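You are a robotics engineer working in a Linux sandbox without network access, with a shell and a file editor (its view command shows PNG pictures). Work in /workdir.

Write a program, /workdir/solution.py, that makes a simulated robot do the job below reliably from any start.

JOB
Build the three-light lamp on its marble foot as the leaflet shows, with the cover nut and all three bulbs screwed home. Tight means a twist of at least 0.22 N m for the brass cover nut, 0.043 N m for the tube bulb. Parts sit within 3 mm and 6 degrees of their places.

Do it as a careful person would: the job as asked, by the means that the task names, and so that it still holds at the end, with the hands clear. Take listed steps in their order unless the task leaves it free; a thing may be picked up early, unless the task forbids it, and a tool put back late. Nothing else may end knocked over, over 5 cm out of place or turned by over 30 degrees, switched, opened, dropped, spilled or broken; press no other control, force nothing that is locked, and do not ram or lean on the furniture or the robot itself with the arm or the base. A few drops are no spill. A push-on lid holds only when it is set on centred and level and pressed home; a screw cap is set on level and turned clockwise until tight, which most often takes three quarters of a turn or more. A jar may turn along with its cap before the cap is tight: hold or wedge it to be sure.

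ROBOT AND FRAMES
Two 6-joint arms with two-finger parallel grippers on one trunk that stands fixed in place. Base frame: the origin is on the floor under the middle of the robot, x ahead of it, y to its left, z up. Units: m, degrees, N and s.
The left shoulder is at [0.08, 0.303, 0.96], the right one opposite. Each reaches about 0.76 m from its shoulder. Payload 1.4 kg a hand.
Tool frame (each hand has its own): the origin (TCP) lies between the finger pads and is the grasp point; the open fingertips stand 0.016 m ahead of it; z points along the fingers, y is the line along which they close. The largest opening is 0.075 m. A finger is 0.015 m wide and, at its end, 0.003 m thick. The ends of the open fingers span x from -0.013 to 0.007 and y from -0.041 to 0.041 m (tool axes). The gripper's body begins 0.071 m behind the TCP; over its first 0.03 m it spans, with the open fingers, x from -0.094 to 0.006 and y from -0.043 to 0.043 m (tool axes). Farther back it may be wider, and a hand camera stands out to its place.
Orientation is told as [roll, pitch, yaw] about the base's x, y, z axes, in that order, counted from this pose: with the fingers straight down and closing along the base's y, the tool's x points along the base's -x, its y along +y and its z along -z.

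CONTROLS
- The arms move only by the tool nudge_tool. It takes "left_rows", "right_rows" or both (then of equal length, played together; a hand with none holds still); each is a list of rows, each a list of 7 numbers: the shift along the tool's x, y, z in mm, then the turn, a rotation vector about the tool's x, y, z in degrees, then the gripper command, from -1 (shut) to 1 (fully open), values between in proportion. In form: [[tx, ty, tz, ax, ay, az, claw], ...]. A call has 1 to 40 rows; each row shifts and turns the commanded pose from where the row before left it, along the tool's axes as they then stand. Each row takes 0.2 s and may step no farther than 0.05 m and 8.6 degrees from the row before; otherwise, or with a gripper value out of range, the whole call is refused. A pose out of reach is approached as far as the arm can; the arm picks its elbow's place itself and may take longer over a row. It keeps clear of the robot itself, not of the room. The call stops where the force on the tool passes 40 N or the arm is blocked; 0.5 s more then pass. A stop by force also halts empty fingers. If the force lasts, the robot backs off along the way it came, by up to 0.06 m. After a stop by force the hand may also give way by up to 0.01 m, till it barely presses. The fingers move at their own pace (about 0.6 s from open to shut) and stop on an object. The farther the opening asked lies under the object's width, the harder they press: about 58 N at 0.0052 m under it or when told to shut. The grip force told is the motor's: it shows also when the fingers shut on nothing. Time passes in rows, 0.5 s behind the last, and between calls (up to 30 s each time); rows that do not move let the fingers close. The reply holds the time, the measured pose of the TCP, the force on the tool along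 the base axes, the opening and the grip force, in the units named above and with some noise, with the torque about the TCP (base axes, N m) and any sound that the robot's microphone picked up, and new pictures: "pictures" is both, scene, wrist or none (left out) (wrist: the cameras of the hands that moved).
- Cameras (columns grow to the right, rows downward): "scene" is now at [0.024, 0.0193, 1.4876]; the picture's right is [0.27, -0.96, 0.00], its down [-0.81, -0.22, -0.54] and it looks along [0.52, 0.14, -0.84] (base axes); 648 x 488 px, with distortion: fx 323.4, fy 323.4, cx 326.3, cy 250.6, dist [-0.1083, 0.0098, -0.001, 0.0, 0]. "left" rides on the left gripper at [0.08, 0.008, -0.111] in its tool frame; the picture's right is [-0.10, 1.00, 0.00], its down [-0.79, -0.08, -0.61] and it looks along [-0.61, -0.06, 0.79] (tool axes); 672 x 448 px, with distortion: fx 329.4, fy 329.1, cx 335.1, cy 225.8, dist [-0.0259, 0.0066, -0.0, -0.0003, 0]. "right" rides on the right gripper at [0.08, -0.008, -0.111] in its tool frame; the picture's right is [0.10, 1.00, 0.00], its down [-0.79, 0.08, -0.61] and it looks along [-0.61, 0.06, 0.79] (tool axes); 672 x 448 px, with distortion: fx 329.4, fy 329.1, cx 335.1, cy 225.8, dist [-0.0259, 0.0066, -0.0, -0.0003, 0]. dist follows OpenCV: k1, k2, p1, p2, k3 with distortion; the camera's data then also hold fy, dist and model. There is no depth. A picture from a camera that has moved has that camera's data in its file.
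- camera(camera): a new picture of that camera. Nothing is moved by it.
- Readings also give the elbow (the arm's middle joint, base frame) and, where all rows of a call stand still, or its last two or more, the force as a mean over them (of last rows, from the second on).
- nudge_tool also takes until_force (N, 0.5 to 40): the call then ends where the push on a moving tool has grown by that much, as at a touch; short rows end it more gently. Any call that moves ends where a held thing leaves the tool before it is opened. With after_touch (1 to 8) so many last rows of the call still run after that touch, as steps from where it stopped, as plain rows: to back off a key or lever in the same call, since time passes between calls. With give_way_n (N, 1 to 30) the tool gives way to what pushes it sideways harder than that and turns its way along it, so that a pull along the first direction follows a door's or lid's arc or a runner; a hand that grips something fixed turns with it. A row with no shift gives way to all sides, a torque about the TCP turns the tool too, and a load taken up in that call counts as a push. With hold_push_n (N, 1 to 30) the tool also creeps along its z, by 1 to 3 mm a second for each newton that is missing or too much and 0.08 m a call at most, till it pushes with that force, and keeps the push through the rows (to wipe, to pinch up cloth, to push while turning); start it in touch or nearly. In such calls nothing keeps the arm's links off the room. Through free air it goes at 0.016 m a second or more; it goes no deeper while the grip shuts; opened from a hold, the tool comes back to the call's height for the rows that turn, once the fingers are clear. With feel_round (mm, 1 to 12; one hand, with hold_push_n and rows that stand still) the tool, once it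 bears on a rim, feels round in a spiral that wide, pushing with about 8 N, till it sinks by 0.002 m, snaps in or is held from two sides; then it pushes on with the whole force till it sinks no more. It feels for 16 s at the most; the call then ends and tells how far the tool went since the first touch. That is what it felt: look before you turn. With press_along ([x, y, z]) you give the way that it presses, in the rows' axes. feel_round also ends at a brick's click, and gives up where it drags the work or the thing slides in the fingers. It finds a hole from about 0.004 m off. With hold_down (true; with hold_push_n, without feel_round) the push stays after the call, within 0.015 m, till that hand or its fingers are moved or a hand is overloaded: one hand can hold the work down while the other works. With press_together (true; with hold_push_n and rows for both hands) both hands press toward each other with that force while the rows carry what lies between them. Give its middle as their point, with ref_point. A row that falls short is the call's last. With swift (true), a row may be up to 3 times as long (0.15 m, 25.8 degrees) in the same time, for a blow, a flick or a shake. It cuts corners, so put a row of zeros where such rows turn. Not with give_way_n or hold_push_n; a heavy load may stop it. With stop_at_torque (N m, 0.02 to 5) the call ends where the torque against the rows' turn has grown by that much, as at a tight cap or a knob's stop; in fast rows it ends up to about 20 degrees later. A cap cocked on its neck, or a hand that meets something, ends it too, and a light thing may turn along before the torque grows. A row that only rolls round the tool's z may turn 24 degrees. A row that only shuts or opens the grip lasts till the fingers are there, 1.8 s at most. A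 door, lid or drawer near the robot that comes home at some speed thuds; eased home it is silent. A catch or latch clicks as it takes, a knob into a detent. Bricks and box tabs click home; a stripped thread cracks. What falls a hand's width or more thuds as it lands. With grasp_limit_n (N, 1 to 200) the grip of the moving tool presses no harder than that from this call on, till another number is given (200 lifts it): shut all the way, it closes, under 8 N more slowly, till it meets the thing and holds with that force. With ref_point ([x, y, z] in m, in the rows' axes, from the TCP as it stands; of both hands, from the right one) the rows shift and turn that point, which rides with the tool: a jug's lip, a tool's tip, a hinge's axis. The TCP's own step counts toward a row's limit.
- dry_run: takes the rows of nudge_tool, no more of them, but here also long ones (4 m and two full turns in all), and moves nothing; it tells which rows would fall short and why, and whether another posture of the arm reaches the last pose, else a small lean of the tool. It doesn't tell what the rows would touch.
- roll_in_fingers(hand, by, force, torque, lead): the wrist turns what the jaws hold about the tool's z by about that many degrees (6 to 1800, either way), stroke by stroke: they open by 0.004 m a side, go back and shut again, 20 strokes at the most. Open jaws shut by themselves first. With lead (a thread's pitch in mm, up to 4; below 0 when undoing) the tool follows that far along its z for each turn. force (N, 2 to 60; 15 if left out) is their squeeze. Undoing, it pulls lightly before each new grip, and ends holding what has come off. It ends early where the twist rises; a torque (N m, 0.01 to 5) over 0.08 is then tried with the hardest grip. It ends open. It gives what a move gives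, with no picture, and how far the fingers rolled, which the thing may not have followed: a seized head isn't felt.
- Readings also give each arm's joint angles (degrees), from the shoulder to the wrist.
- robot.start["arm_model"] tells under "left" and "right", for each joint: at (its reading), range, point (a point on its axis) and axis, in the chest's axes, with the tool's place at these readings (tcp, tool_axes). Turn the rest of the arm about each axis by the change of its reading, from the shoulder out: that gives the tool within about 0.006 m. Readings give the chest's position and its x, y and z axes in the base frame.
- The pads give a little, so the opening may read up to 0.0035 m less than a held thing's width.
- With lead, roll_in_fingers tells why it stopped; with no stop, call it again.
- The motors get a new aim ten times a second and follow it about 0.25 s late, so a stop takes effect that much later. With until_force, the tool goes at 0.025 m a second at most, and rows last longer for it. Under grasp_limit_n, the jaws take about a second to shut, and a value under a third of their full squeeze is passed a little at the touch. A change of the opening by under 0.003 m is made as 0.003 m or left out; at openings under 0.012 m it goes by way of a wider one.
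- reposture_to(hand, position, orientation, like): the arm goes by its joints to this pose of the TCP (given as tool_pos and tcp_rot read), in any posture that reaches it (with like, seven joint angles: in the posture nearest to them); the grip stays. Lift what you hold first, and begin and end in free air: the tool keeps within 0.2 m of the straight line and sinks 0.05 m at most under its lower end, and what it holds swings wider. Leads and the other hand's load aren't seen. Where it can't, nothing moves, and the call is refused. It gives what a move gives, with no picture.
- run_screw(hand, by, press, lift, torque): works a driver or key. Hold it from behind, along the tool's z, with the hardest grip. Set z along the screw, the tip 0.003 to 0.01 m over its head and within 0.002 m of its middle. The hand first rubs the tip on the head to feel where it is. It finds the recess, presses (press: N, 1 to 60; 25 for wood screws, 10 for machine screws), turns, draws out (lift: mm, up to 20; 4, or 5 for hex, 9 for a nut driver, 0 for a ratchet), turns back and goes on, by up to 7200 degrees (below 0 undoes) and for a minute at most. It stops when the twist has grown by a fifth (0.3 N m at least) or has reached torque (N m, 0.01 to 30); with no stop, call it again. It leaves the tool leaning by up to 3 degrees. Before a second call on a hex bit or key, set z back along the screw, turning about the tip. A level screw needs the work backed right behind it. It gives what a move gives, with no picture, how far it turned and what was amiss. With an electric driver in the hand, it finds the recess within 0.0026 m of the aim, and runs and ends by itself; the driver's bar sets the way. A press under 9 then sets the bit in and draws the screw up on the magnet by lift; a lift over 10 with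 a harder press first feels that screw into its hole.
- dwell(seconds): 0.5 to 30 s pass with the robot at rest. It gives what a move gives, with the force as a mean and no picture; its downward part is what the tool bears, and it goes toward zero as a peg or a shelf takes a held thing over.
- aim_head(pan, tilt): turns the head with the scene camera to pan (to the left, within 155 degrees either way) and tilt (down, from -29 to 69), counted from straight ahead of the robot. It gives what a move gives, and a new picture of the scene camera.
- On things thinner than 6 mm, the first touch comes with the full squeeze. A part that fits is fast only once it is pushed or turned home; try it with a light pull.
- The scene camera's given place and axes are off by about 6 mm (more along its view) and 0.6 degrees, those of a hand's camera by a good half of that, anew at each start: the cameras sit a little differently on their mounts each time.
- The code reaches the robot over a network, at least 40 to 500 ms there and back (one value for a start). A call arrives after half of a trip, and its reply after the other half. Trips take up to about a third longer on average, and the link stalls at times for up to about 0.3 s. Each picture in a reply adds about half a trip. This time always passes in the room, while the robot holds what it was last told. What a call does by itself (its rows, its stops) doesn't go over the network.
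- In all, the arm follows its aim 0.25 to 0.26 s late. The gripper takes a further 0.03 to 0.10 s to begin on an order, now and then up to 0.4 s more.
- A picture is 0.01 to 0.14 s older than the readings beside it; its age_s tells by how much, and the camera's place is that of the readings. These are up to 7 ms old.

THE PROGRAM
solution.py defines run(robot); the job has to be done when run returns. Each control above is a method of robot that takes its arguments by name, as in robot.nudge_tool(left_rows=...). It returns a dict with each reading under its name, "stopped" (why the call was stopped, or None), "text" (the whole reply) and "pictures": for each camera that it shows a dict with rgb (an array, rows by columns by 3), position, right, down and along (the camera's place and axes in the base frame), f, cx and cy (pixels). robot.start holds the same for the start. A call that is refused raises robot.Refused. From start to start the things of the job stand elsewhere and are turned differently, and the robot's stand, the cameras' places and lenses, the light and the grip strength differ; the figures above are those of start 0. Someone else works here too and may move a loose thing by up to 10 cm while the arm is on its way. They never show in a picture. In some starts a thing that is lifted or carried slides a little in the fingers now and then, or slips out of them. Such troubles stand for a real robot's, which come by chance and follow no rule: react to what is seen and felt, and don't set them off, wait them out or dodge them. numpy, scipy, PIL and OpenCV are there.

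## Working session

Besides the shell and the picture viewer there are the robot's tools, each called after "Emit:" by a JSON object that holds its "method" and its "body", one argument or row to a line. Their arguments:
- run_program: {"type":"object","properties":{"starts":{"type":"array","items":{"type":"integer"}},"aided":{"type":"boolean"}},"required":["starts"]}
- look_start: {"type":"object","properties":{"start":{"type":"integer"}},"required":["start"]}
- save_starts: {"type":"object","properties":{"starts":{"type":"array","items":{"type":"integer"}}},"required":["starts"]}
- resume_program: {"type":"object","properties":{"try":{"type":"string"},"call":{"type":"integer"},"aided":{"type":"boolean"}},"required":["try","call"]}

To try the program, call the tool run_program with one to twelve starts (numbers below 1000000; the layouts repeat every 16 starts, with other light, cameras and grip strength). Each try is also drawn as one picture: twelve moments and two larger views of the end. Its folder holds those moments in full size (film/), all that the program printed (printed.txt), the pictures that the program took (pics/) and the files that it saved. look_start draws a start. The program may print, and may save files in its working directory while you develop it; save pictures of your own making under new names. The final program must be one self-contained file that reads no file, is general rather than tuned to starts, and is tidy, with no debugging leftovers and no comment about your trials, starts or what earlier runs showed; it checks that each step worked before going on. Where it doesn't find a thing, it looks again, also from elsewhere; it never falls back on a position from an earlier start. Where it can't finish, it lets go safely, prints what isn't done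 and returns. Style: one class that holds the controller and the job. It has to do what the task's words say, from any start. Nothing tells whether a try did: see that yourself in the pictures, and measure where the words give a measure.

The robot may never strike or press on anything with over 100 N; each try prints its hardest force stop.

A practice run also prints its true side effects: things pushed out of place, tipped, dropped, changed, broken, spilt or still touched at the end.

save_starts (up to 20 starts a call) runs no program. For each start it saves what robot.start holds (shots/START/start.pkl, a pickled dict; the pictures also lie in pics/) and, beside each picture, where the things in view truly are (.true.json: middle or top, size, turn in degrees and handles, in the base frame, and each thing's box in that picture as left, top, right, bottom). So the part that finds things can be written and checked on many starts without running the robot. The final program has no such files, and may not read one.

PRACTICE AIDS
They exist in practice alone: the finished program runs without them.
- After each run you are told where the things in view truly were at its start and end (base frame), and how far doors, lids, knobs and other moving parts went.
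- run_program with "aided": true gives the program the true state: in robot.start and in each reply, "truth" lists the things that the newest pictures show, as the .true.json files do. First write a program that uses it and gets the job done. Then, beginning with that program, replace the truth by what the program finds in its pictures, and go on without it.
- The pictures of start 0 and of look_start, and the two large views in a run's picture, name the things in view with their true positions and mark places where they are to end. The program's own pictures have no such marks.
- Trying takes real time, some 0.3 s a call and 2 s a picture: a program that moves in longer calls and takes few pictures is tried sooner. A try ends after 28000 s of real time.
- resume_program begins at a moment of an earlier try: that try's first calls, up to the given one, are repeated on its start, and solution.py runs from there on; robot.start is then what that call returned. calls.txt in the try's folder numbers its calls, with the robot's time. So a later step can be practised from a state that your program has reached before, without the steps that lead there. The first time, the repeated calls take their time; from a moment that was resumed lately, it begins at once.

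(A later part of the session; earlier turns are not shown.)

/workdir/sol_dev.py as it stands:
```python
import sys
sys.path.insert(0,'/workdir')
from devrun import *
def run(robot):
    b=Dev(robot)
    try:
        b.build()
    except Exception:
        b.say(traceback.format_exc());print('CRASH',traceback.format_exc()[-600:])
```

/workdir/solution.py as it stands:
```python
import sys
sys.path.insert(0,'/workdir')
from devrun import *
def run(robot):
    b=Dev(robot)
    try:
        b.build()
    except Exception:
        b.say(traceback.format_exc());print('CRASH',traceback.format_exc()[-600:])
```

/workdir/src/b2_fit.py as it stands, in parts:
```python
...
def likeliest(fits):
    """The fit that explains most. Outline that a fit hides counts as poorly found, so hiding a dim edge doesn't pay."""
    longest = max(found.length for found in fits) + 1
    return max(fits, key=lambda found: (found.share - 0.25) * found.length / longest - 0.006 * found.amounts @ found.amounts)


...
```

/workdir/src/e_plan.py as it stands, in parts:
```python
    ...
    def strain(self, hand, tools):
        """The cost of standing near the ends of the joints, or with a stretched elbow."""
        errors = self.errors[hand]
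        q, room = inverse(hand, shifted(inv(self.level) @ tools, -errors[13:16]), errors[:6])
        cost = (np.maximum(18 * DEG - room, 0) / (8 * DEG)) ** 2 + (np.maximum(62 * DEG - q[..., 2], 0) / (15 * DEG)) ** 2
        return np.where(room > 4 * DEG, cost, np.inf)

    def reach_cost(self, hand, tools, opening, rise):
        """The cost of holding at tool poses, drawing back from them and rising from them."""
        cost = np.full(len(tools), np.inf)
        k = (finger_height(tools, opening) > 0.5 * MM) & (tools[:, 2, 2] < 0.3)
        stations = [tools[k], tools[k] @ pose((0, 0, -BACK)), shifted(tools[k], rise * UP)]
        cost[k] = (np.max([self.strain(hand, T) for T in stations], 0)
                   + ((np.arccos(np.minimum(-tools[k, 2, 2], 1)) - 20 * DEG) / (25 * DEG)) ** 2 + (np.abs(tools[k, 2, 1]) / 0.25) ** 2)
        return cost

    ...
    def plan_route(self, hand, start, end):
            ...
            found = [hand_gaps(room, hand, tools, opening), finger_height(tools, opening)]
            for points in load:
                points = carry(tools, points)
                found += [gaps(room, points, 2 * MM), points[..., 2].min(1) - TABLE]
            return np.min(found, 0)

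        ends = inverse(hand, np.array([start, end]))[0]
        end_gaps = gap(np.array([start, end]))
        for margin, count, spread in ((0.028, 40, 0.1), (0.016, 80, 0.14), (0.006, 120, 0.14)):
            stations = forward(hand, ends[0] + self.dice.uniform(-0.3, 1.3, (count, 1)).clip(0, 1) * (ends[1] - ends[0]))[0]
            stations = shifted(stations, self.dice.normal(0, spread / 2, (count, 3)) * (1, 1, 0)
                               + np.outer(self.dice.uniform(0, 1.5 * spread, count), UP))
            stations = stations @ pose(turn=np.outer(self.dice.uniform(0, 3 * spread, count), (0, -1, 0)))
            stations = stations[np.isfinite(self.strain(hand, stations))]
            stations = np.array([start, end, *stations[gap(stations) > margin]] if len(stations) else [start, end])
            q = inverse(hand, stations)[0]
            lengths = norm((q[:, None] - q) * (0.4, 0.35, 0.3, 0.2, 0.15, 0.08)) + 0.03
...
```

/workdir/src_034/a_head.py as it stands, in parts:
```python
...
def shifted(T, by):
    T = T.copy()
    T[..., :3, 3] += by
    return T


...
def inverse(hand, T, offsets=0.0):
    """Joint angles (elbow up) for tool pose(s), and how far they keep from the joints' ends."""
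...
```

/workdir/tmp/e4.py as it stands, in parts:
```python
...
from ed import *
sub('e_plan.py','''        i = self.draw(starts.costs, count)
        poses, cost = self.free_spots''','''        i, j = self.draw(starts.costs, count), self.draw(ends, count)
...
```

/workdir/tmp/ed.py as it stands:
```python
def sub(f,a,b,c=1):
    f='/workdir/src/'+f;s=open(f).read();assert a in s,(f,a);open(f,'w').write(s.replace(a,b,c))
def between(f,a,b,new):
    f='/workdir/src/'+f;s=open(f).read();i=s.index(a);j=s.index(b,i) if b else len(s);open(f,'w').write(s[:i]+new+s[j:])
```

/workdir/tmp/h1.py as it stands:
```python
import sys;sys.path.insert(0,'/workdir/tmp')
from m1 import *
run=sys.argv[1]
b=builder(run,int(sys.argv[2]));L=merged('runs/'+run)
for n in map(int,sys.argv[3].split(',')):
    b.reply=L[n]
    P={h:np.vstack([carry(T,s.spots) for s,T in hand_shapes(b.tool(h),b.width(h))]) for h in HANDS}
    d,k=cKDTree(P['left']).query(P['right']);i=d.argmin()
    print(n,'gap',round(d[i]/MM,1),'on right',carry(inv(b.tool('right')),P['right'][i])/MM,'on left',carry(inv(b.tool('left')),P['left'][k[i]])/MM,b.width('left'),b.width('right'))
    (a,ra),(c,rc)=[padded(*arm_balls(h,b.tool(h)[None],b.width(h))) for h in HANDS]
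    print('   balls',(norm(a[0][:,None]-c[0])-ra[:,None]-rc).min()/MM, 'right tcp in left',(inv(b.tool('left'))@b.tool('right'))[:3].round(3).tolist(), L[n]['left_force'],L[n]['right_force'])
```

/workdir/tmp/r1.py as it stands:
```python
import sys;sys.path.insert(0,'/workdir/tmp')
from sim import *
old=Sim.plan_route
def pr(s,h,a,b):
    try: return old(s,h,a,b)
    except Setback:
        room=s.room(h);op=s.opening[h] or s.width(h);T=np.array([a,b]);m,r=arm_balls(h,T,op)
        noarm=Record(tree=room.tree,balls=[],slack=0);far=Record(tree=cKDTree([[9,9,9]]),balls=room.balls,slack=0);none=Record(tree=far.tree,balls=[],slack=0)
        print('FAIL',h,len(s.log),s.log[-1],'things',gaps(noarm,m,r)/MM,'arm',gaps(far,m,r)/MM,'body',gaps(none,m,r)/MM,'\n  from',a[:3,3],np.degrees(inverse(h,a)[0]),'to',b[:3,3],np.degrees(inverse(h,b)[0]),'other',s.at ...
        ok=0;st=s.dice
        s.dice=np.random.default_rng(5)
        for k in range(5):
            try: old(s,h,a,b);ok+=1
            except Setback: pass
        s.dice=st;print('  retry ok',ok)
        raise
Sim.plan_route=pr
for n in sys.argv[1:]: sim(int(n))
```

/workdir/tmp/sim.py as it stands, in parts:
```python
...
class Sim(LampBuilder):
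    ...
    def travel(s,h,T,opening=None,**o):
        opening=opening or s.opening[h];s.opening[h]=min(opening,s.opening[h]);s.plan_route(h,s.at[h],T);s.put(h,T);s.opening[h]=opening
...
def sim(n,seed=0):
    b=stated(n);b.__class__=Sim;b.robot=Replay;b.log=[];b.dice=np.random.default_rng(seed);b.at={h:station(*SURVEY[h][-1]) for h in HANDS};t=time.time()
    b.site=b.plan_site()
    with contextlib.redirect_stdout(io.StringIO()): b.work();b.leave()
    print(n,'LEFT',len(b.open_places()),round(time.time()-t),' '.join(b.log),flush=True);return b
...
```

```bash
cd /workdir && cat tmp/s0.txt tmp/s1.txt | sed -E 's/(column|hub|cup|sleeve|shade|nut):d[LR][0-3] //g'; tail -22 dv.py
```

```text
14 LEFT 0 40 site 0.34 0.02 30 arm:tL5 foot:tL0 arm:dL0 arm:dR4 arm:dR1 <<no free way for the left hand>> [L16] bulb:aR6 bulb:dL0 [L11] bulb:aR8 bulb:dL0 [L12] bulb:tR10 bulb:aR6 bulb:dL0 [R12] shade:dL1
4 LEFT 0 44 site 0.34 -0.02 90 arm:tL5 foot:tL0 arm:dR0 arm:dL0 arm:dR0 [L16] (no view) sleeve:dR6 bulb:aR7 bulb:dL0 [R11] bulb:aR5 bulb:dL0 [L14] bulb:aR6 bulb:dL0 [R14] (no view)
11 LEFT 0 60 site 0.36 0.00 100 cup:tL5 sleeve:tR4 foot:tR0 arm:dR0 arm:tR10 arm:dL0 arm:dR0 [R15] (no view) bulb:tR9 bulb:aR7 bulb:dL1 [R11] bulb:tR13 bulb:aR7 bulb:dL0 [L13] bulb:tR13 bulb:aR6 bulb:dL0 [R13] shade:dL0
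12 LEFT 0 46 site 0.36 -0.01 0 cup:tL5 foot:tL0 arm:dR0 arm:dR9 (no view 2) arm:dR2 [R16] bulb:aR5 bulb:dL0 [R10] bulb:aR7 bulb:dL0 [L13] bulb:tR11 bulb:aR6 bulb:dL0 [R14] shade:dL1
        return g
def shot_truth(s):
    import json;out={}
    for f in glob.glob(f'/workdir/shots/{s}/pics/*.true.json'):
        J=json.load(open(f));J=J if isinstance(J,list) else J[[k for k in J if isinstance(J[k],list)][0]]
        for t in J: out[(t['name'],tuple(t['centre']))]=t
    return truths(list(out.values()))
SURV={0:'runs/009_start0',**{s:f'runs/010_start{s}' for s in (2,6,7,11,14)},**{s:f'runs/012_start{s}' for s in (1,3,4,5,8,9,10,12,13,15)}}
def surveyed(s,run=None):
    import os
    run=run or SURV[s];b=LampBuilder(Replay(run));V=b.look_round();f=f'/workdir/{run}/ba2.pkl'
    if not os.path.exists(f): E=bundle_adjust(V);pickle.dump((E,[(v.T,v.tool) for v in V]),open(f,'wb'))
    E,P=pickle.load(open(f,'rb'));b=LampBuilder(Replay(run));b.errors=E;V=b.look_round()
    for v,(T,tool) in zip(V,P): v.T=T
    return b,V,None
def stated(s):
    b=LampBuilder.__new__(LampBuilder);b.__dict__.update(pickle.load(open('/workdir/'+SURV[s]+'/state.pkl','rb')));b.dice=np.random.default_rng(0)
    b.trim={h:np.zeros(6) for h in HANDS};b.opening={h:.075 for h in HANDS}
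    for p in b.parts: p.stack=None
    return b
LampBuilder.say=lambda s,*a:print(*a)
LampBuilder.heard=LampBuilder.mark=LampBuilder.show=lambda s,*a:None
```

```bash
cd /workdir && sed -i 's/^old=Sim.plan_route/old=Sim.plan_route\nimport functools;print=functools.partial(print,file=sys.stderr)/' tmp/r1.py && (python tmp/r1.py 14 4 > tmp/s0.txt 2>&1 &  python tmp/r1.py 11 12 > tmp/s1.txt 2>&1; wait); cat tmp/s0.txt tmp/s1.txt | grep -v LEFT
```

```text
FAIL left 9 nut:dR0 things [28.13 35.  ] arm [28.13 35.  ] body [28.13 35.  ] 
  from [0.17 0.02 0.95] [ 88.56   9.01 108.33  70.87 141.85 100.4 ] to [0.25 0.35 0.98] [-13.74 -16.28 117.56  69.01  87.64 -13.54] other [ 0.33 -0.07  0.95] None
  retry ok 3
FAIL right 13 cup:dL0 things [35. 35.] arm [35. 35.] body [35. 35.] 
  from [ 0.25 -0.35  0.98] [-13.74 -16.28 117.56  69.01  87.64 -13.54] to [ 0.11 -0.03  0.99] [102.09  -3.58 113.59  69.33 143.43  89.18] other [ 0.26 -0.07  0.94] None
  retry ok 0
FAIL right 29 shade:dL0 things [35. 35.] arm [35. 35.] body [35. 35.] 
  from [ 0.25 -0.35  0.98] [-13.74 -16.28 117.56  69.01  87.64 -13.54] to [ 0.13 -0.09  1.02] [100.57 -17.19 117.    78.86 141.99  88.31] other [ 0.26 -0.06  1.03] None
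  retry ok 2
FAIL right 18 sleeve:dL0 things [35. 35.] arm [35. 35.] body [35. 35.] 
  from [ 0.25 -0.35  0.98] [-13.74 -16.28 117.56  69.01  87.64 -13.54] to [ 0.15 -0.06  0.97] [ 95.38  -4.6  119.14  72.67 145.38  98.74] other [ 0.29 -0.06  0.96] None
  retry ok 0
FAIL left 7 arm:dR9 things [35. 35.] arm [35. 35.] body [35. 35.] 
  from [0.46 0.18 0.93] [  6.81  32.06  77.58  69.97  49.15 -89.4 ] to [0.15 0.02 0.95] [ 89.89  -2.75 119.58  52.16 135.7   74.79] other [0.31 0.07 0.91] None
  retry ok 3
```

```bash
cd /workdir && cat > tmp/e5.py <<'E'
import sys;sys.path.insert(0,'/workdir/tmp')
from ed import *
between('e_plan.py','''        """The cost of standing near the ends''','''    def reach_cost''','''        """The cost of standing near the ends of the joints, with a stretched elbow, or swung in close before the body."""
        errors = self.errors[hand]
        q, room = inverse(hand, shifted(inv(self.level) @ tools, -errors[13:16]), errors[:6])
        excess = [(18 * DEG - room) / 8, (62 * DEG - q[..., 2]) / 15, (np.abs(q[..., 0]) - 72 * DEG) / 12]
        return np.where(room > 4 * DEG, ((np.maximum(excess, 0) / DEG) ** 2).sum(0), np.inf)

''')
sub('e_plan.py','(0.006, 120, 0.14)):','(0.006, 120, 0.14), (0.004, 300, 0.1)):')
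E
python tmp/e5.py; (python tmp/r1.py 0 1 2 3 4 5 6 7 > tmp/s0.txt 2>&1 &  python tmp/r1.py 8 9 10 11 12 13 14 15 > tmp/s1.txt 2>&1; wait); cat tmp/s0.txt tmp/s1.txt | sed -E 's/(column|hub|cup|sleeve|shade|nut|bulb|arm):[dat][LR][0-7] //g'
```

```text
0 LEFT 0 39 site 0.34 -0.03 10 foot:tL0 [R16] [R10] bulb:tR12 [L14] bulb:tR12 [R15] shade:dL1
1 LEFT 0 31 site 0.38 0.04 0 [L14] [L10] [L12] bulb:tR12 [R12] shade:dL0
2 LEFT 0 42 site 0.36 0.02 20 bulb:tL15 foot:tL0 [L16] [L10] [L12] bulb:tR10 [R12] shade:dL1
3 LEFT 0 43 site 0.34 -0.01 30 bulb:tR13 foot:tL0 [L16] [L11] bulb:tR10 [L15] bulb:tR9 bulb:aR8 [R13] shade:dL1
4 LEFT 0 30 site 0.34 -0.02 90 foot:tL0 [L16] [R11] [L14] [R14] shade:dL0
5 LEFT 0 45 site 0.35 0.00 30 bulb:tR14 foot:tL0 [L16] [L11] [R13] bulb:tL14 [L14] shade:dL0
6 LEFT 0 31 site 0.36 0.01 10 bulb:tL13 foot:tL0 [L15] [L11] [L12] bulb:tR9 [R12] shade:dL1
7 LEFT 0 36 site 0.34 0.03 110 foot:tL0 [L16] [L11] bulb:aR9 [L13] bulb:tR13 [R14] shade:dL0
8 LEFT 0 30 site 0.41 0.04 10 foot:tL0 (view 10) [L13] [L9] [R12] bulb:tR10 [L12] shade:dL1
9 LEFT 0 38 site 0.36 -0.04 10 bulb:tR11 foot:tL0 [R16] [R11] [R13] bulb:tR9 [R15] shade:dL1
10 LEFT 0 44 site 0.34 0.00 60 foot:tL0 [R16] [L11] bulb:tR10 [R11] bulb:tR13 [R12] shade:dL0
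11 LEFT 0 51 site 0.36 0.00 100 foot:tR0 arm:tR10 [R15] bulb:tR10 [R11] bulb:tR12 [L13] bulb:tR13 [R13] shade:dL0
FAIL left 7 arm:dR9 things [35. 35.] arm [35. 35.] body [35. 35.] 
  from [0.46 0.18 0.93] [  6.81  32.06  77.58  69.97  49.15 -89.4 ] to [0.16 0.07 0.97] [ 85.9  -11.47 121.49  65.08 134.62  83.04] other [0.31 0.07 0.91] None
  retry ok 3
12 LEFT 0 44 site 0.36 -0.01 0 foot:tL0 arm:dR9 (no view 2) [R16] [R10] [L13] bulb:tR10 [R14] shade:dL1
13 LEFT 0 41 site 0.36 0.04 110 foot:tL0 [L16] [L11] bulb:tR10 [L12] bulb:tR12 [R12] shade:dL0
FAIL left 9 things [28.13 35.  ] arm [28.13 35.  ] body [28.13 35.  ] 
  from [0.17 0.02 0.95] [ 88.56   9.01 108.33  70.87 141.85 100.4 ] to [0.25 0.35 0.98] [-13.74 -16.28 117.56  69.01  87.64 -13.54] other [ 0.33 -0.07  0.95] None
  retry ok 4
14 LEFT 0 45 site 0.34 0.02 30 foot:tL0 <<no free way for the left hand>> [L16] [L11] bulb:aR8 [L12] bulb:tR9 [R12] shade:dL1
15 LEFT 0 29 site 0.36 -0.01 0 foot:tL0 [R16] [R11] [L14] bulb:aR9 [R14] shade:dL1
```

```bash
cd /workdir
cp sol_dev.py solution.py
```

```text
(no output)
```

Emit:
{"method": "run_program", "body": {
  "starts": [33,34,35,36,37,54,39,40,59,46]
}}

```text
start 33: the program ran to its end; ended at 1772 s after 671 calls; force stops 0; side effects: none; picture: runs/035_start33/film.png
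truly, at the start (base frame, m): marble lamp foot middle [0.383, 0.036, 0.799], turned -89.0 degrees; turned red column middle [0.468, -0.108, 0.769], turned -114.0 degrees; brass arm hub middle [0.38, -0.143, 0.751], turned 23.0 degrees; black lamp arm middle [0.27, -0.296, 0.78], turned -90.0 degrees; brass drip cup middle [0.281, 0.19, 0.745], turned -69.0 degrees; cream candle sleeve middle [0.262, 0.09, 0.765], turned -103.0 degrees; indigo candle shade middle [0.25, 0.501, 0.775], turned 17.0 degrees; black lamp arm middle [0.269, -0.203, 0.78], turned 179.0 degrees; brass drip cup middle [0.367, 0.188, 0.745], turned 44.0 degrees; cream candle sleeve middle [0.236, 0.276, 0.765], turned -125.0 degrees; indigo candle shade middle [0.392, 0.45, 0.775], turned -98.0 degrees; black lamp arm middle [0.396, -0.342, 0.78], turned -84.0 degrees; brass drip cup middle [0.47, 0.154, 0.745], turned -84.0 degrees; cream candle sleeve middle [0.315, 0.292, 0.765], turned -63.0 degrees; indigo candle shade middle [0.422, 0.303, 0.775], turned -86.0 degrees; brass cover nut middle [0.249, -0.001, 0.761], turned -11.0 degrees
truly, at the end (base frame, m): marble lamp foot middle [0.359, 0.003, 0.799], turned 10.0 degrees; turned red column middle [0.359, 0.003, 0.793], turned -12.0 degrees; brass arm hub middle [0.359, 0.003, 0.833], turned -49.0 degrees; black lamp arm middle [0.313, -0.035, 0.87], turned -142.0 degrees; brass drip cup middle [0.449, -0.027, 0.861], turned -105.0 degrees; cream candle sleeve middle [0.285, -0.057, 0.884], turned -74.0 degrees; indigo candle shade middle [0.45, -0.028, 0.928], turned -25.0 degrees; black lamp arm middle [0.349, 0.062, 0.87], turned 99.0 degrees; indigo candle shade middle [0.285, -0.057, 0.928], turned -179.0 degrees; black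 lamp arm middle [0.416, -0.016, 0.87], turned -19.0 degrees; brass drip cup middle [0.286, -0.057, 0.861], turned -164.0 degrees; cream candle sleeve middle [0.449, -0.028, 0.884], turned -165.0 degrees; indigo candle shade middle [0.344, 0.096, 0.928], turned -128.0 degrees; brass cover nut middle [0.359, 0.003, 0.866], turned -57.0 degrees; tube bulb middle [0.449, -0.027, 0.925], turned -93.0 degrees; tube bulb middle [0.286, -0.057, 0.925], turned -120.0 degrees
Setback: the bulb slipped out of the fingers.
The lamp is built.

start 34: the program ran to its end; ended at 772 s after 204 calls; force stops 0; side effects: none; picture: runs/035_start34/film.png
truly, at the start (base frame, m): marble lamp foot middle [0.48, 0.18, 0.799], turned -90.0 degrees; turned red column middle [0.403, 0.033, 0.769], turned 48.0 degrees; brass arm hub middle [0.319, 0.047, 0.751], turned 5.0 degrees; black lamp arm middle [0.427, -0.183, 0.78], turned 45.0 degrees; brass drip cup middle [0.354, 0.13, 0.745], turned 54.0 degrees; cream candle sleeve middle [0.362, 0.4, 0.765], turned 45.0 degrees; indigo candle shade middle [0.36, 0.648, 0.775], turned 109.0 degrees; black lamp arm middle [0.304, -0.108, 0.78], turned -80.0 degrees; brass drip cup middle [0.437, 0.335, 0.745], turned 19.0 degrees; cream candle sleeve middle [0.348, 0.33, 0.765], turned -10.0 degrees; indigo candle shade middle [0.521, 0.606, 0.775], turned 148.0 degrees; black lamp arm middle [0.513, -0.138, 0.78], turned 86.0 degrees; brass drip cup middle [0.526, 0.302, 0.745], turned -121.0 degrees; cream candle sleeve middle [0.314, 0.266, 0.765], turned 154.0 degrees; indigo candle shade middle [0.542, 0.417, 0.775], turned -94.0 degrees; brass cover nut middle [0.375, -0.072, 0.761], turned 2.0 degrees
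truly, at the end (base frame, m): marble lamp foot middle [0.362, 0.023, 0.799], turned -70.0 degrees; turned red column middle [0.362, 0.023, 0.793], turned -45.0 degrees; brass arm hub middle [0.438, 0.362, 0.751], turned 141.0 degrees; black lamp arm middle [0.427, -0.183, 0.78], turned 45.0 degrees; brass drip cup middle [0.354, 0.13, 0.745], turned 54.0 degrees; cream candle sleeve middle [0.362, 0.4, 0.765], turned 45.0 degrees; indigo candle shade middle [0.36, 0.648, 0.775], turned 109.0 degrees; black lamp arm middle [0.304, -0.108, 0.78], turned -80.0 degrees; brass drip cup middle [0.403, 0.431, 0.745], turned -25.0 degrees; cream candle sleeve middle [0.348, 0.33, 0.765], turned -10.0 degrees; indigo candle shade middle [0.521, 0.606, 0.775], turned 148.0 degrees; black lamp arm middle [0.513, -0.138, 0.78], turned 86.0 degrees; brass drip cup middle [0.526, 0.302, 0.745], turned -121.0 degrees; cream candle sleeve middle [0.314, 0.266, 0.765], turned 154.0 degrees; indigo candle shade middle [0.542, 0.417, 0.775], turned -94.0 degrees; brass cover nut middle [0.427, 0.475, 0.761], turned 145.0 degrees
Setback: the hub slipped out of the fingers.
Setback: can't find hub.
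Setback: the column slipped out of the fingers.
Setback: can't find hub.
Setback: can't find hub.
Setback: can't find hub.
Setback: can't find hub.
Not done: 1 x hub, 3 x arm, 1 x nut, 3 x cup, 3 x sleeve, 3 x bulb, 3 x shade

start 35: the program ran to its end; ended at 1663 s after 673 calls; force stops 0; side effects: none; picture: runs/035_start35/film.png
truly, at the start (base frame, m): marble lamp foot middle [0.423, 0.057, 0.799], turned -178.0 degrees; turned red column middle [0.368, -0.149, 0.769], turned -87.0 degrees; brass arm hub middle [0.281, -0.143, 0.751], turned -58.0 degrees; black lamp arm middle [0.283, -0.294, 0.78], turned -84.0 degrees; brass drip cup middle [0.342, 0.189, 0.745], turned 166.0 degrees; cream candle sleeve middle [0.302, 0.095, 0.765], turned 65.0 degrees; indigo candle shade middle [0.311, 0.53, 0.775], turned 48.0 degrees; black lamp arm middle [0.324, -0.06, 0.78], turned 167.0 degrees; brass drip cup middle [0.236, 0.205, 0.745], turned 160.0 degrees; cream candle sleeve middle [0.301, 0.356, 0.765], turned 84.0 degrees; indigo candle shade middle [0.454, 0.496, 0.775], turned 87.0 degrees; black lamp arm middle [0.437, -0.387, 0.78], turned -79.0 degrees; brass drip cup middle [0.426, 0.191, 0.745], turned -84.0 degrees; cream candle sleeve middle [0.307, 0.257, 0.765], turned -6.0 degrees; indigo candle shade middle [0.491, 0.341, 0.775], turned -82.0 degrees; brass cover nut middle [0.469, -0.117, 0.761], turned 167.0 degrees
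truly, at the end (base frame, m): marble lamp foot middle [0.345, -0.012, 0.799], turned -149.0 degrees; turned red column middle [0.346, -0.013, 0.793], turned -58.0 degrees; brass arm hub middle [0.345, -0.012, 0.833], turned -121.0 degrees; black lamp arm middle [0.398, 0.015, 0.87], turned 26.0 degrees; cream candle sleeve middle [0.345, -0.107, 0.884], turned 145.0 degrees; indigo candle shade middle [0.431, 0.03, 0.928], turned 27.0 degrees; brass drip cup middle [0.346, -0.107, 0.861], turned 69.0 degrees; indigo candle shade middle [0.344, -0.108, 0.928], turned 25.0 degrees; black lamp arm middle [0.345, -0.072, 0.87], turned -90.0 degrees; indigo candle shade middle [0.264, 0.037, 0.928], turned -123.0 degrees; brass cover nut middle [0.345, -0.012, 0.866], turned -168.0 degrees; tube bulb middle [0.43, 0.03, 0.925], turned 41.0 degrees; tube bulb middle [0.265, 0.038, 0.925], turned -71.0 degrees; tube bulb middle [0.345, -0.107, 0.925], turned -137.0 degrees; three-hole bulb holder middle [0.525, -0.315, 0.75], turned -90.0 degrees; purple silk panel middle [0.37, 0.641, 0.801], turned 0.0 degrees
Setback: the nut isn't where it was.
Setback: the foot isn't where it was.
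The lamp is built.

start 36: the program ran to its end; ended at 1578 s after 622 calls; force stops 0; side effects: none; picture: runs/035_start36/film.png
truly, at the start (base frame, m): marble lamp foot middle [0.446, 0.015, 0.799], turned -10.0 degrees; turned red column middle [0.475, -0.136, 0.769], turned -84.0 degrees; brass arm hub middle [0.375, -0.153, 0.751], turned 60.0 degrees; black lamp arm middle [0.297, 0.009, 0.78], turned -172.0 degrees; brass drip cup middle [0.312, 0.188, 0.745], turned -137.0 degrees; cream candle sleeve middle [0.283, 0.083, 0.765], turned -71.0 degrees; indigo candle shade middle [0.325, 0.519, 0.775], turned -19.0 degrees; black lamp arm middle [0.296, -0.281, 0.78], turned -19.0 degrees; brass drip cup middle [0.363, 0.356, 0.745], turned 44.0 degrees; cream candle sleeve middle [0.269, 0.307, 0.765], turned 59.0 degrees; indigo candle shade middle [0.473, 0.498, 0.775], turned 161.0 degrees; black lamp arm middle [0.421, -0.276, 0.78], turned 90.0 degrees; brass drip cup middle [0.397, 0.166, 0.745], turned -103.0 degrees; cream candle sleeve middle [0.455, 0.235, 0.765], turned -94.0 degrees; indigo candle shade middle [0.488, 0.345, 0.775], turned -95.0 degrees; brass cover nut middle [0.258, -0.197, 0.761], turned 137.0 degrees
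truly, at the end (base frame, m): marble lamp foot middle [0.345, 0.0, 0.799], turned 29.0 degrees; turned red column middle [0.345, 0.0, 0.793], turned -43.0 degrees; brass arm hub middle [0.345, 0.0, 0.833], turned 130.0 degrees; black lamp arm middle [0.39, 0.039, 0.87], turned 41.0 degrees; brass drip cup middle [0.417, 0.062, 0.861], turned 74.0 degrees; indigo candle shade middle [0.361, -0.094, 0.928], turned -71.0 degrees; black lamp arm middle [0.354, -0.059, 0.87], turned -81.0 degrees; cream candle sleeve middle [0.36, -0.094, 0.884], turned 99.0 degrees; indigo candle shade middle [0.257, 0.035, 0.928], turned 130.0 degrees; black lamp arm middle [0.289, 0.021, 0.87], turned 159.0 degrees; brass drip cup middle [0.36, -0.093, 0.861], turned 176.0 degrees; cream candle sleeve middle [0.417, 0.061, 0.884], turned -116.0 degrees; indigo candle shade middle [0.417, 0.061, 0.928], turned -115.0 degrees; brass cover nut middle [0.345, 0.0, 0.866], turned 5.0 degrees; tube bulb middle [0.36, -0.094, 0.925], turned -72.0 degrees; tube bulb middle [0.416, 0.062, 0.925], turned -152.0 degrees
The lamp is built.

start 37: the program ran to its end; ended at 1635 s after 636 calls; force stops 0; side effects: none; picture: runs/035_start37/film.png
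truly, at the start (base frame, m): marble lamp foot middle [0.466, 0.114, 0.799], turned 92.0 degrees; turned red column middle [0.249, 0.016, 0.769], turned -8.0 degrees; brass arm hub middle [0.377, -0.354, 0.751], turned 163.0 degrees; black lamp arm middle [0.312, -0.25, 0.78], turned -158.0 degrees; brass drip cup middle [0.377, 0.302, 0.745], turned -13.0 degrees; cream candle sleeve middle [0.348, 0.186, 0.765], turned 165.0 degrees; indigo candle shade middle [0.308, 0.566, 0.775], turned -32.0 degrees; black lamp arm middle [0.315, 0.021, 0.78], turned 94.0 degrees; brass drip cup middle [0.452, 0.586, 0.745], turned -77.0 degrees; cream candle sleeve middle [0.288, 0.319, 0.765], turned -92.0 degrees; indigo candle shade middle [0.477, 0.481, 0.775], turned -85.0 degrees; black lamp arm middle [0.393, -0.059, 0.78], turned 120.0 degrees; brass drip cup middle [0.48, 0.229, 0.745], turned -83.0 degrees; cream candle sleeve middle [0.255, 0.204, 0.765], turned 96.0 degrees; indigo candle shade middle [0.478, 0.342, 0.775], turned -86.0 degrees; brass cover nut middle [0.5, -0.101, 0.761], turned 12.0 degrees
truly, at the end (base frame, m): marble lamp foot middle [0.346, 0.068, 0.799], turned 101.0 degrees; turned red column middle [0.346, 0.069, 0.793], turned 2.0 degrees; brass arm hub middle [0.346, 0.068, 0.833], turned -20.0 degrees; black lamp arm middle [0.327, 0.012, 0.87], turned -108.0 degrees; brass drip cup middle [0.439, 0.088, 0.861], turned -1.0 degrees; indigo candle shade middle [0.316, -0.021, 0.928], turned -91.0 degrees; black lamp arm middle [0.307, 0.113, 0.87], turned 132.0 degrees; brass drip cup middle [0.317, -0.021, 0.861], turned 175.0 degrees; cream candle sleeve middle [0.439, 0.088, 0.884], turned 119.0 degrees; indigo candle shade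 middle [0.439, 0.088, 0.928], turned -74.0 degrees; black lamp arm middle [0.405, 0.08, 0.87], turned 12.0 degrees; indigo candle shade middle [0.284, 0.139, 0.928], turned -114.0 degrees; brass cover nut middle [0.346, 0.068, 0.866], turned 4.0 degrees; tube bulb middle [0.316, -0.022, 0.925], turned 73.0 degrees; tube bulb middle [0.283, 0.139, 0.925], turned 4.0 degrees; tube bulb middle [0.439, 0.088, 0.925], turned -177.0 degrees
Setback: the bulb isn't where it was.
The lamp is built.

start 54: the program ran to its end; ended at 1661 s after 671 calls; force stops 0; side effects: none; picture: runs/035_start54/film.png
truly, at the start (base frame, m): marble lamp foot middle [0.504, 0.19, 0.799], turned 74.0 degrees; turned red column middle [0.462, -0.143, 0.769], turned -97.0 degrees; brass arm hub middle [0.489, -0.005, 0.751], turned 86.0 degrees; black lamp arm middle [0.378, 0.046, 0.78], turned -157.0 degrees; brass drip cup middle [0.351, 0.515, 0.745], turned 156.0 degrees; cream candle sleeve middle [0.331, 0.397, 0.765], turned 177.0 degrees; indigo candle shade middle [0.391, 0.626, 0.775], turned 80.0 degrees; black lamp arm middle [0.324, -0.251, 0.78], turned 92.0 degrees; brass drip cup middle [0.434, 0.341, 0.745], turned -14.0 degrees; cream candle sleeve middle [0.345, 0.132, 0.765], turned 9.0 degrees; indigo candle shade middle [0.533, 0.65, 0.775], turned -48.0 degrees; black lamp arm middle [0.479, -0.22, 0.78], turned -157.0 degrees; brass drip cup middle [0.533, 0.348, 0.745], turned -103.0 degrees; cream candle sleeve middle [0.285, 0.262, 0.765], turned 126.0 degrees; indigo candle shade middle [0.528, 0.486, 0.775], turned -106.0 degrees; brass cover nut middle [0.336, -0.145, 0.761], turned -160.0 degrees
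truly, at the end (base frame, m): marble lamp foot middle [0.362, -0.022, 0.799], turned 171.0 degrees; turned red column middle [0.363, -0.023, 0.793], turned 0.0 degrees; brass arm hub middle [0.362, -0.023, 0.833], turned 68.0 degrees; black lamp arm middle [0.354, 0.036, 0.87], turned 98.0 degrees; brass drip cup middle [0.45, -0.06, 0.861], turned 128.0 degrees; cream candle sleeve middle [0.45, -0.06, 0.884], turned 108.0 degrees; indigo candle shade middle [0.45, -0.059, 0.928], turned 48.0 degrees; black lamp arm middle [0.316, -0.06, 0.87], turned -141.0 degrees; cream candle sleeve middle [0.289, -0.082, 0.884], turned 65.0 degrees; indigo candle shade middle [0.29, -0.082, 0.928], turned -159.0 degrees; black lamp arm middle [0.418, -0.046, 0.87], turned -23.0 degrees; brass drip cup middle [0.289, -0.082, 0.861], turned 144.0 degrees; indigo candle shade middle [0.348, 0.07, 0.928], turned -164.0 degrees; brass cover nut middle [0.362, -0.022, 0.866], turned 120.0 degrees; tube bulb middle [0.288, -0.082, 0.925], turned 163.0 degrees; tube bulb middle [0.45, -0.059, 0.925], turned -33.0 degrees
Setback: the bulb isn't where it was.
Setback: the shade isn't where it was.
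The lamp is built.

start 39: the program ran to its end; ended at 1809 s after 667 calls; force stops 0; side effects: none; picture: runs/035_start39/film.png
truly, at the start (base frame, m): marble lamp foot middle [0.416, 0.023, 0.799], turned 4.0 degrees; turned red column middle [0.196, -0.156, 0.769], turned 97.0 degrees; brass arm hub middle [0.364, -0.155, 0.751], turned -97.0 degrees; black lamp arm middle [0.278, -0.267, 0.78], turned 16.0 degrees; brass drip cup middle [0.241, 0.283, 0.745], turned -87.0 degrees; cream candle sleeve middle [0.428, 0.158, 0.765], turned -87.0 degrees; indigo candle shade middle [0.246, 0.531, 0.775], turned 171.0 degrees; black lamp arm middle [0.264, 0.021, 0.78], turned 155.0 degrees; brass drip cup middle [0.354, 0.197, 0.745], turned -57.0 degrees; cream candle sleeve middle [0.248, 0.164, 0.765], turned 123.0 degrees; indigo candle shade middle [0.418, 0.55, 0.775], turned -133.0 degrees; black lamp arm middle [0.306, -0.372, 0.78], turned -178.0 degrees; brass drip cup middle [0.457, 0.249, 0.745], turned -75.0 degrees; cream candle sleeve middle [0.356, 0.274, 0.765], turned 30.0 degrees; indigo candle shade middle [0.388, 0.412, 0.775], turned -91.0 degrees; brass cover nut middle [0.273, -0.11, 0.761], turned 5.0 degrees
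truly, at the end (base frame, m): marble lamp foot middle [0.342, 0.031, 0.799], turned 113.0 degrees; turned red column middle [0.343, 0.032, 0.793], turned -151.0 degrees; brass arm hub middle [0.342, 0.031, 0.833], turned -39.0 degrees; black lamp arm middle [0.401, 0.02, 0.87], turned -11.0 degrees; brass drip cup middle [0.435, 0.013, 0.861], turned -39.0 degrees; indigo candle shade middle [0.436, 0.013, 0.928], turned 151.0 degrees; black lamp arm middle [0.323, 0.088, 0.87], turned 109.0 degrees; indigo candle shade middle [0.28, -0.041, 0.928], turned 156.0 degrees; black lamp arm middle [0.303, -0.014, 0.87], turned -132.0 degrees; brass drip cup middle [0.28, -0.04, 0.861], turned -180.0 degrees; cream candle sleeve middle [0.435, 0.013, 0.884], turned -9.0 degrees; indigo candle shade middle [0.312, 0.12, 0.928], turned -123.0 degrees; brass cover nut middle [0.342, 0.031, 0.866], turned 75.0 degrees; tube bulb middle [0.311, 0.121, 0.925], turned 108.0 degrees; tube bulb middle [0.435, 0.013, 0.925], turned -141.0 degrees; tube bulb middle [0.28, -0.04, 0.925], turned -124.0 degrees
Setback: the bulb isn't where it was.
Setback: the bulb isn't where it was.
The lamp is built.

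start 40: the program ran to its end; ended at 1671 s after 730 calls; force stops 0; side effects: none; picture: runs/035_start40/film.png
truly, at the start (base frame, m): marble lamp foot middle [0.568, 0.111, 0.799], turned 168.0 degrees; turned red column middle [0.482, -0.037, 0.769], turned -163.0 degrees; brass arm hub middle [0.368, -0.072, 0.751], turned 18.0 degrees; black lamp arm middle [0.391, -0.34, 0.78], turned 17.0 degrees; brass drip cup middle [0.435, 0.194, 0.745], turned 99.0 degrees; cream candle sleeve middle [0.393, 0.275, 0.765], turned -9.0 degrees; indigo candle shade middle [0.439, 0.547, 0.775], turned -91.0 degrees; black lamp arm middle [0.441, -0.174, 0.78], turned -30.0 degrees; brass drip cup middle [0.529, 0.245, 0.745], turned -94.0 degrees; cream candle sleeve middle [0.388, 0.365, 0.765], turned -103.0 degrees; indigo candle shade middle [0.589, 0.536, 0.775], turned -8.0 degrees; black lamp arm middle [0.54, -0.176, 0.78], turned -67.0 degrees; brass drip cup middle [0.604, 0.262, 0.745], turned -87.0 degrees; cream candle sleeve middle [0.491, 0.329, 0.765], turned -29.0 degrees; indigo candle shade middle [0.588, 0.374, 0.775], turned -99.0 degrees; brass cover nut middle [0.417, 0.067, 0.761], turned -151.0 degrees
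truly, at the end (base frame, m): marble lamp foot middle [0.414, 0.04, 0.799], turned 174.0 degrees; turned red column middle [0.415, 0.04, 0.793], turned -117.0 degrees; brass arm hub middle [0.414, 0.04, 0.833], turned -22.0 degrees; black lamp arm middle [0.379, 0.088, 0.87], turned 125.0 degrees; brass drip cup middle [0.509, 0.05, 0.861], turned 56.0 degrees; indigo candle shade middle [0.51, 0.05, 0.928], turned -133.0 degrees; black lamp arm middle [0.474, 0.046, 0.87], turned 5.0 degrees; cream candle sleeve middle [0.509, 0.05, 0.884], turned -136.0 degrees; indigo candle shade middle [0.375, -0.048, 0.928], turned -51.0 degrees; black lamp arm middle [0.39, -0.015, 0.87], turned -115.0 degrees; brass drip cup middle [0.376, -0.047, 0.861], turned -143.0 degrees; cream candle sleeve middle [0.376, -0.047, 0.884], turned -113.0 degrees; indigo candle shade middle [0.361, 0.117, 0.928], turned -135.0 degrees; brass cover nut middle [0.414, 0.04, 0.866], turned -51.0 degrees; tube bulb middle [0.359, 0.117, 0.925], turned -62.0 degrees; tube bulb middle [0.509, 0.05, 0.925], turned -67.0 degrees
Setback: the nut isn't where it was.
Setback: the shade slipped out of the fingers.
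The lamp is built.

start 59: the program ran to its end; ended at 1733 s after 719 calls; force stops 0; side effects: none; picture: runs/035_start59/film.png
truly, at the start (base frame, m): marble lamp foot middle [0.48, -0.02, 0.799], turned -90.0 degrees; turned red column middle [0.556, -0.18, 0.769], turned 3.0 degrees; brass arm hub middle [0.32, -0.276, 0.751], turned 28.0 degrees; black lamp arm middle [0.34, -0.411, 0.78], turned -88.0 degrees; brass drip cup middle [0.447, 0.104, 0.745], turned 74.0 degrees; cream candle sleeve middle [0.362, -0.057, 0.765], turned -102.0 degrees; indigo candle shade middle [0.355, 0.411, 0.775], turned 171.0 degrees; black lamp arm middle [0.46, -0.367, 0.78], turned 9.0 degrees; brass drip cup middle [0.526, 0.125, 0.745], turned 5.0 degrees; cream candle sleeve middle [0.409, 0.208, 0.765], turned 44.0 degrees; indigo candle shade middle [0.502, 0.413, 0.775], turned 138.0 degrees; black lamp arm middle [0.539, -0.12, 0.78], turned 3.0 degrees; brass drip cup middle [0.348, 0.037, 0.745], turned -10.0 degrees; cream candle sleeve middle [0.324, 0.249, 0.765], turned -3.0 degrees; indigo candle shade middle [0.532, 0.249, 0.775], turned -98.0 degrees; brass cover nut middle [0.452, -0.232, 0.761], turned 38.0 degrees
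truly, at the end (base frame, m): marble lamp foot middle [0.367, 0.003, 0.799], turned 10.0 degrees; turned red column middle [0.366, 0.003, 0.793], turned -8.0 degrees; brass arm hub middle [0.367, 0.003, 0.833], turned -51.0 degrees; black lamp arm middle [0.422, -0.019, 0.87], turned -22.0 degrees; brass drip cup middle [0.455, -0.032, 0.861], turned 134.0 degrees; cream candle sleeve middle [0.455, -0.032, 0.884], turned -121.0 degrees; indigo candle shade middle [0.348, 0.097, 0.928], turned 142.0 degrees; black lamp arm middle [0.321, -0.035, 0.87], turned -139.0 degrees; cream candle sleeve middle [0.295, -0.058, 0.884], turned -45.0 degrees; indigo candle shade middle [0.296, -0.058, 0.928], turned 58.0 degrees; black lamp arm middle [0.355, 0.062, 0.87], turned 102.0 degrees; brass drip cup middle [0.295, -0.059, 0.861], turned -117.0 degrees; indigo candle shade middle [0.455, -0.032, 0.928], turned -117.0 degrees; brass cover nut middle [0.367, 0.003, 0.866], turned 120.0 degrees; tube bulb middle [0.295, -0.058, 0.925], turned 171.0 degrees; tube bulb middle [0.455, -0.032, 0.925], turned -48.0 degrees
Setback: the bulb isn't where it was.
Setback: the bulb isn't where it was.
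The lamp is built.

start 46: the program ran to its end; ended at 1650 s after 668 calls; force stops 0; side effects: none; picture: runs/035_start46/film.png
truly, at the start (base frame, m): marble lamp foot middle [0.47, 0.046, 0.799], turned -93.0 degrees; turned red column middle [0.404, -0.171, 0.769], turned -93.0 degrees; brass arm hub middle [0.442, -0.083, 0.751], turned -153.0 degrees; black lamp arm middle [0.323, -0.167, 0.78], turned -91.0 degrees; brass drip cup middle [0.321, 0.266, 0.745], turned -176.0 degrees; cream candle sleeve middle [0.367, 0.349, 0.765], turned -110.0 degrees; indigo candle shade middle [0.295, 0.486, 0.775], turned -22.0 degrees; black lamp arm middle [0.265, -0.246, 0.78], turned -105.0 degrees; brass drip cup middle [0.333, 0.131, 0.745], turned -171.0 degrees; cream candle sleeve middle [0.253, 0.289, 0.765], turned -177.0 degrees; indigo candle shade middle [0.451, 0.504, 0.775], turned -107.0 degrees; black lamp arm middle [0.289, 0.029, 0.78], turned 87.0 degrees; brass drip cup middle [0.465, 0.173, 0.745], turned 160.0 degrees; cream candle sleeve middle [0.266, 0.371, 0.765], turned 142.0 degrees; indigo candle shade middle [0.469, 0.372, 0.775], turned 176.0 degrees; brass cover nut middle [0.39, -0.357, 0.761], turned -81.0 degrees
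truly, at the end (base frame, m): marble lamp foot middle [0.344, 0.011, 0.799], turned -85.0 degrees; turned red column middle [0.344, 0.011, 0.793], turned -83.0 degrees; brass arm hub middle [0.344, 0.011, 0.833], turned -141.0 degrees; black lamp arm middle [0.308, 0.058, 0.87], turned 127.0 degrees; brass drip cup middle [0.438, 0.027, 0.861], turned -170.0 degrees; indigo candle shade middle [0.287, 0.085, 0.928], turned -64.0 degrees; black lamp arm middle [0.323, -0.045, 0.87], turned -111.0 degrees; brass drip cup middle [0.31, -0.078, 0.861], turned -111.0 degrees; cream candle sleeve middle [0.437, 0.027, 0.884], turned -139.0 degrees; indigo candle shade middle [0.436, 0.027, 0.928], turned -139.0 degrees; black lamp arm middle [0.403, 0.021, 0.87], turned 10.0 degrees; cream candle sleeve middle [0.31, -0.078, 0.884], turned -32.0 degrees; indigo candle shade middle [0.31, -0.078, 0.928], turned 125.0 degrees; brass cover nut middle [0.344, 0.011, 0.866], turned -81.0 degrees; tube bulb middle [0.438, 0.027, 0.925], turned 117.0 degrees; tube bulb middle [0.31, -0.078, 0.925], turned -50.0 degrees
Setback: the bulb slipped out of the fingers.
The lamp is built.
```

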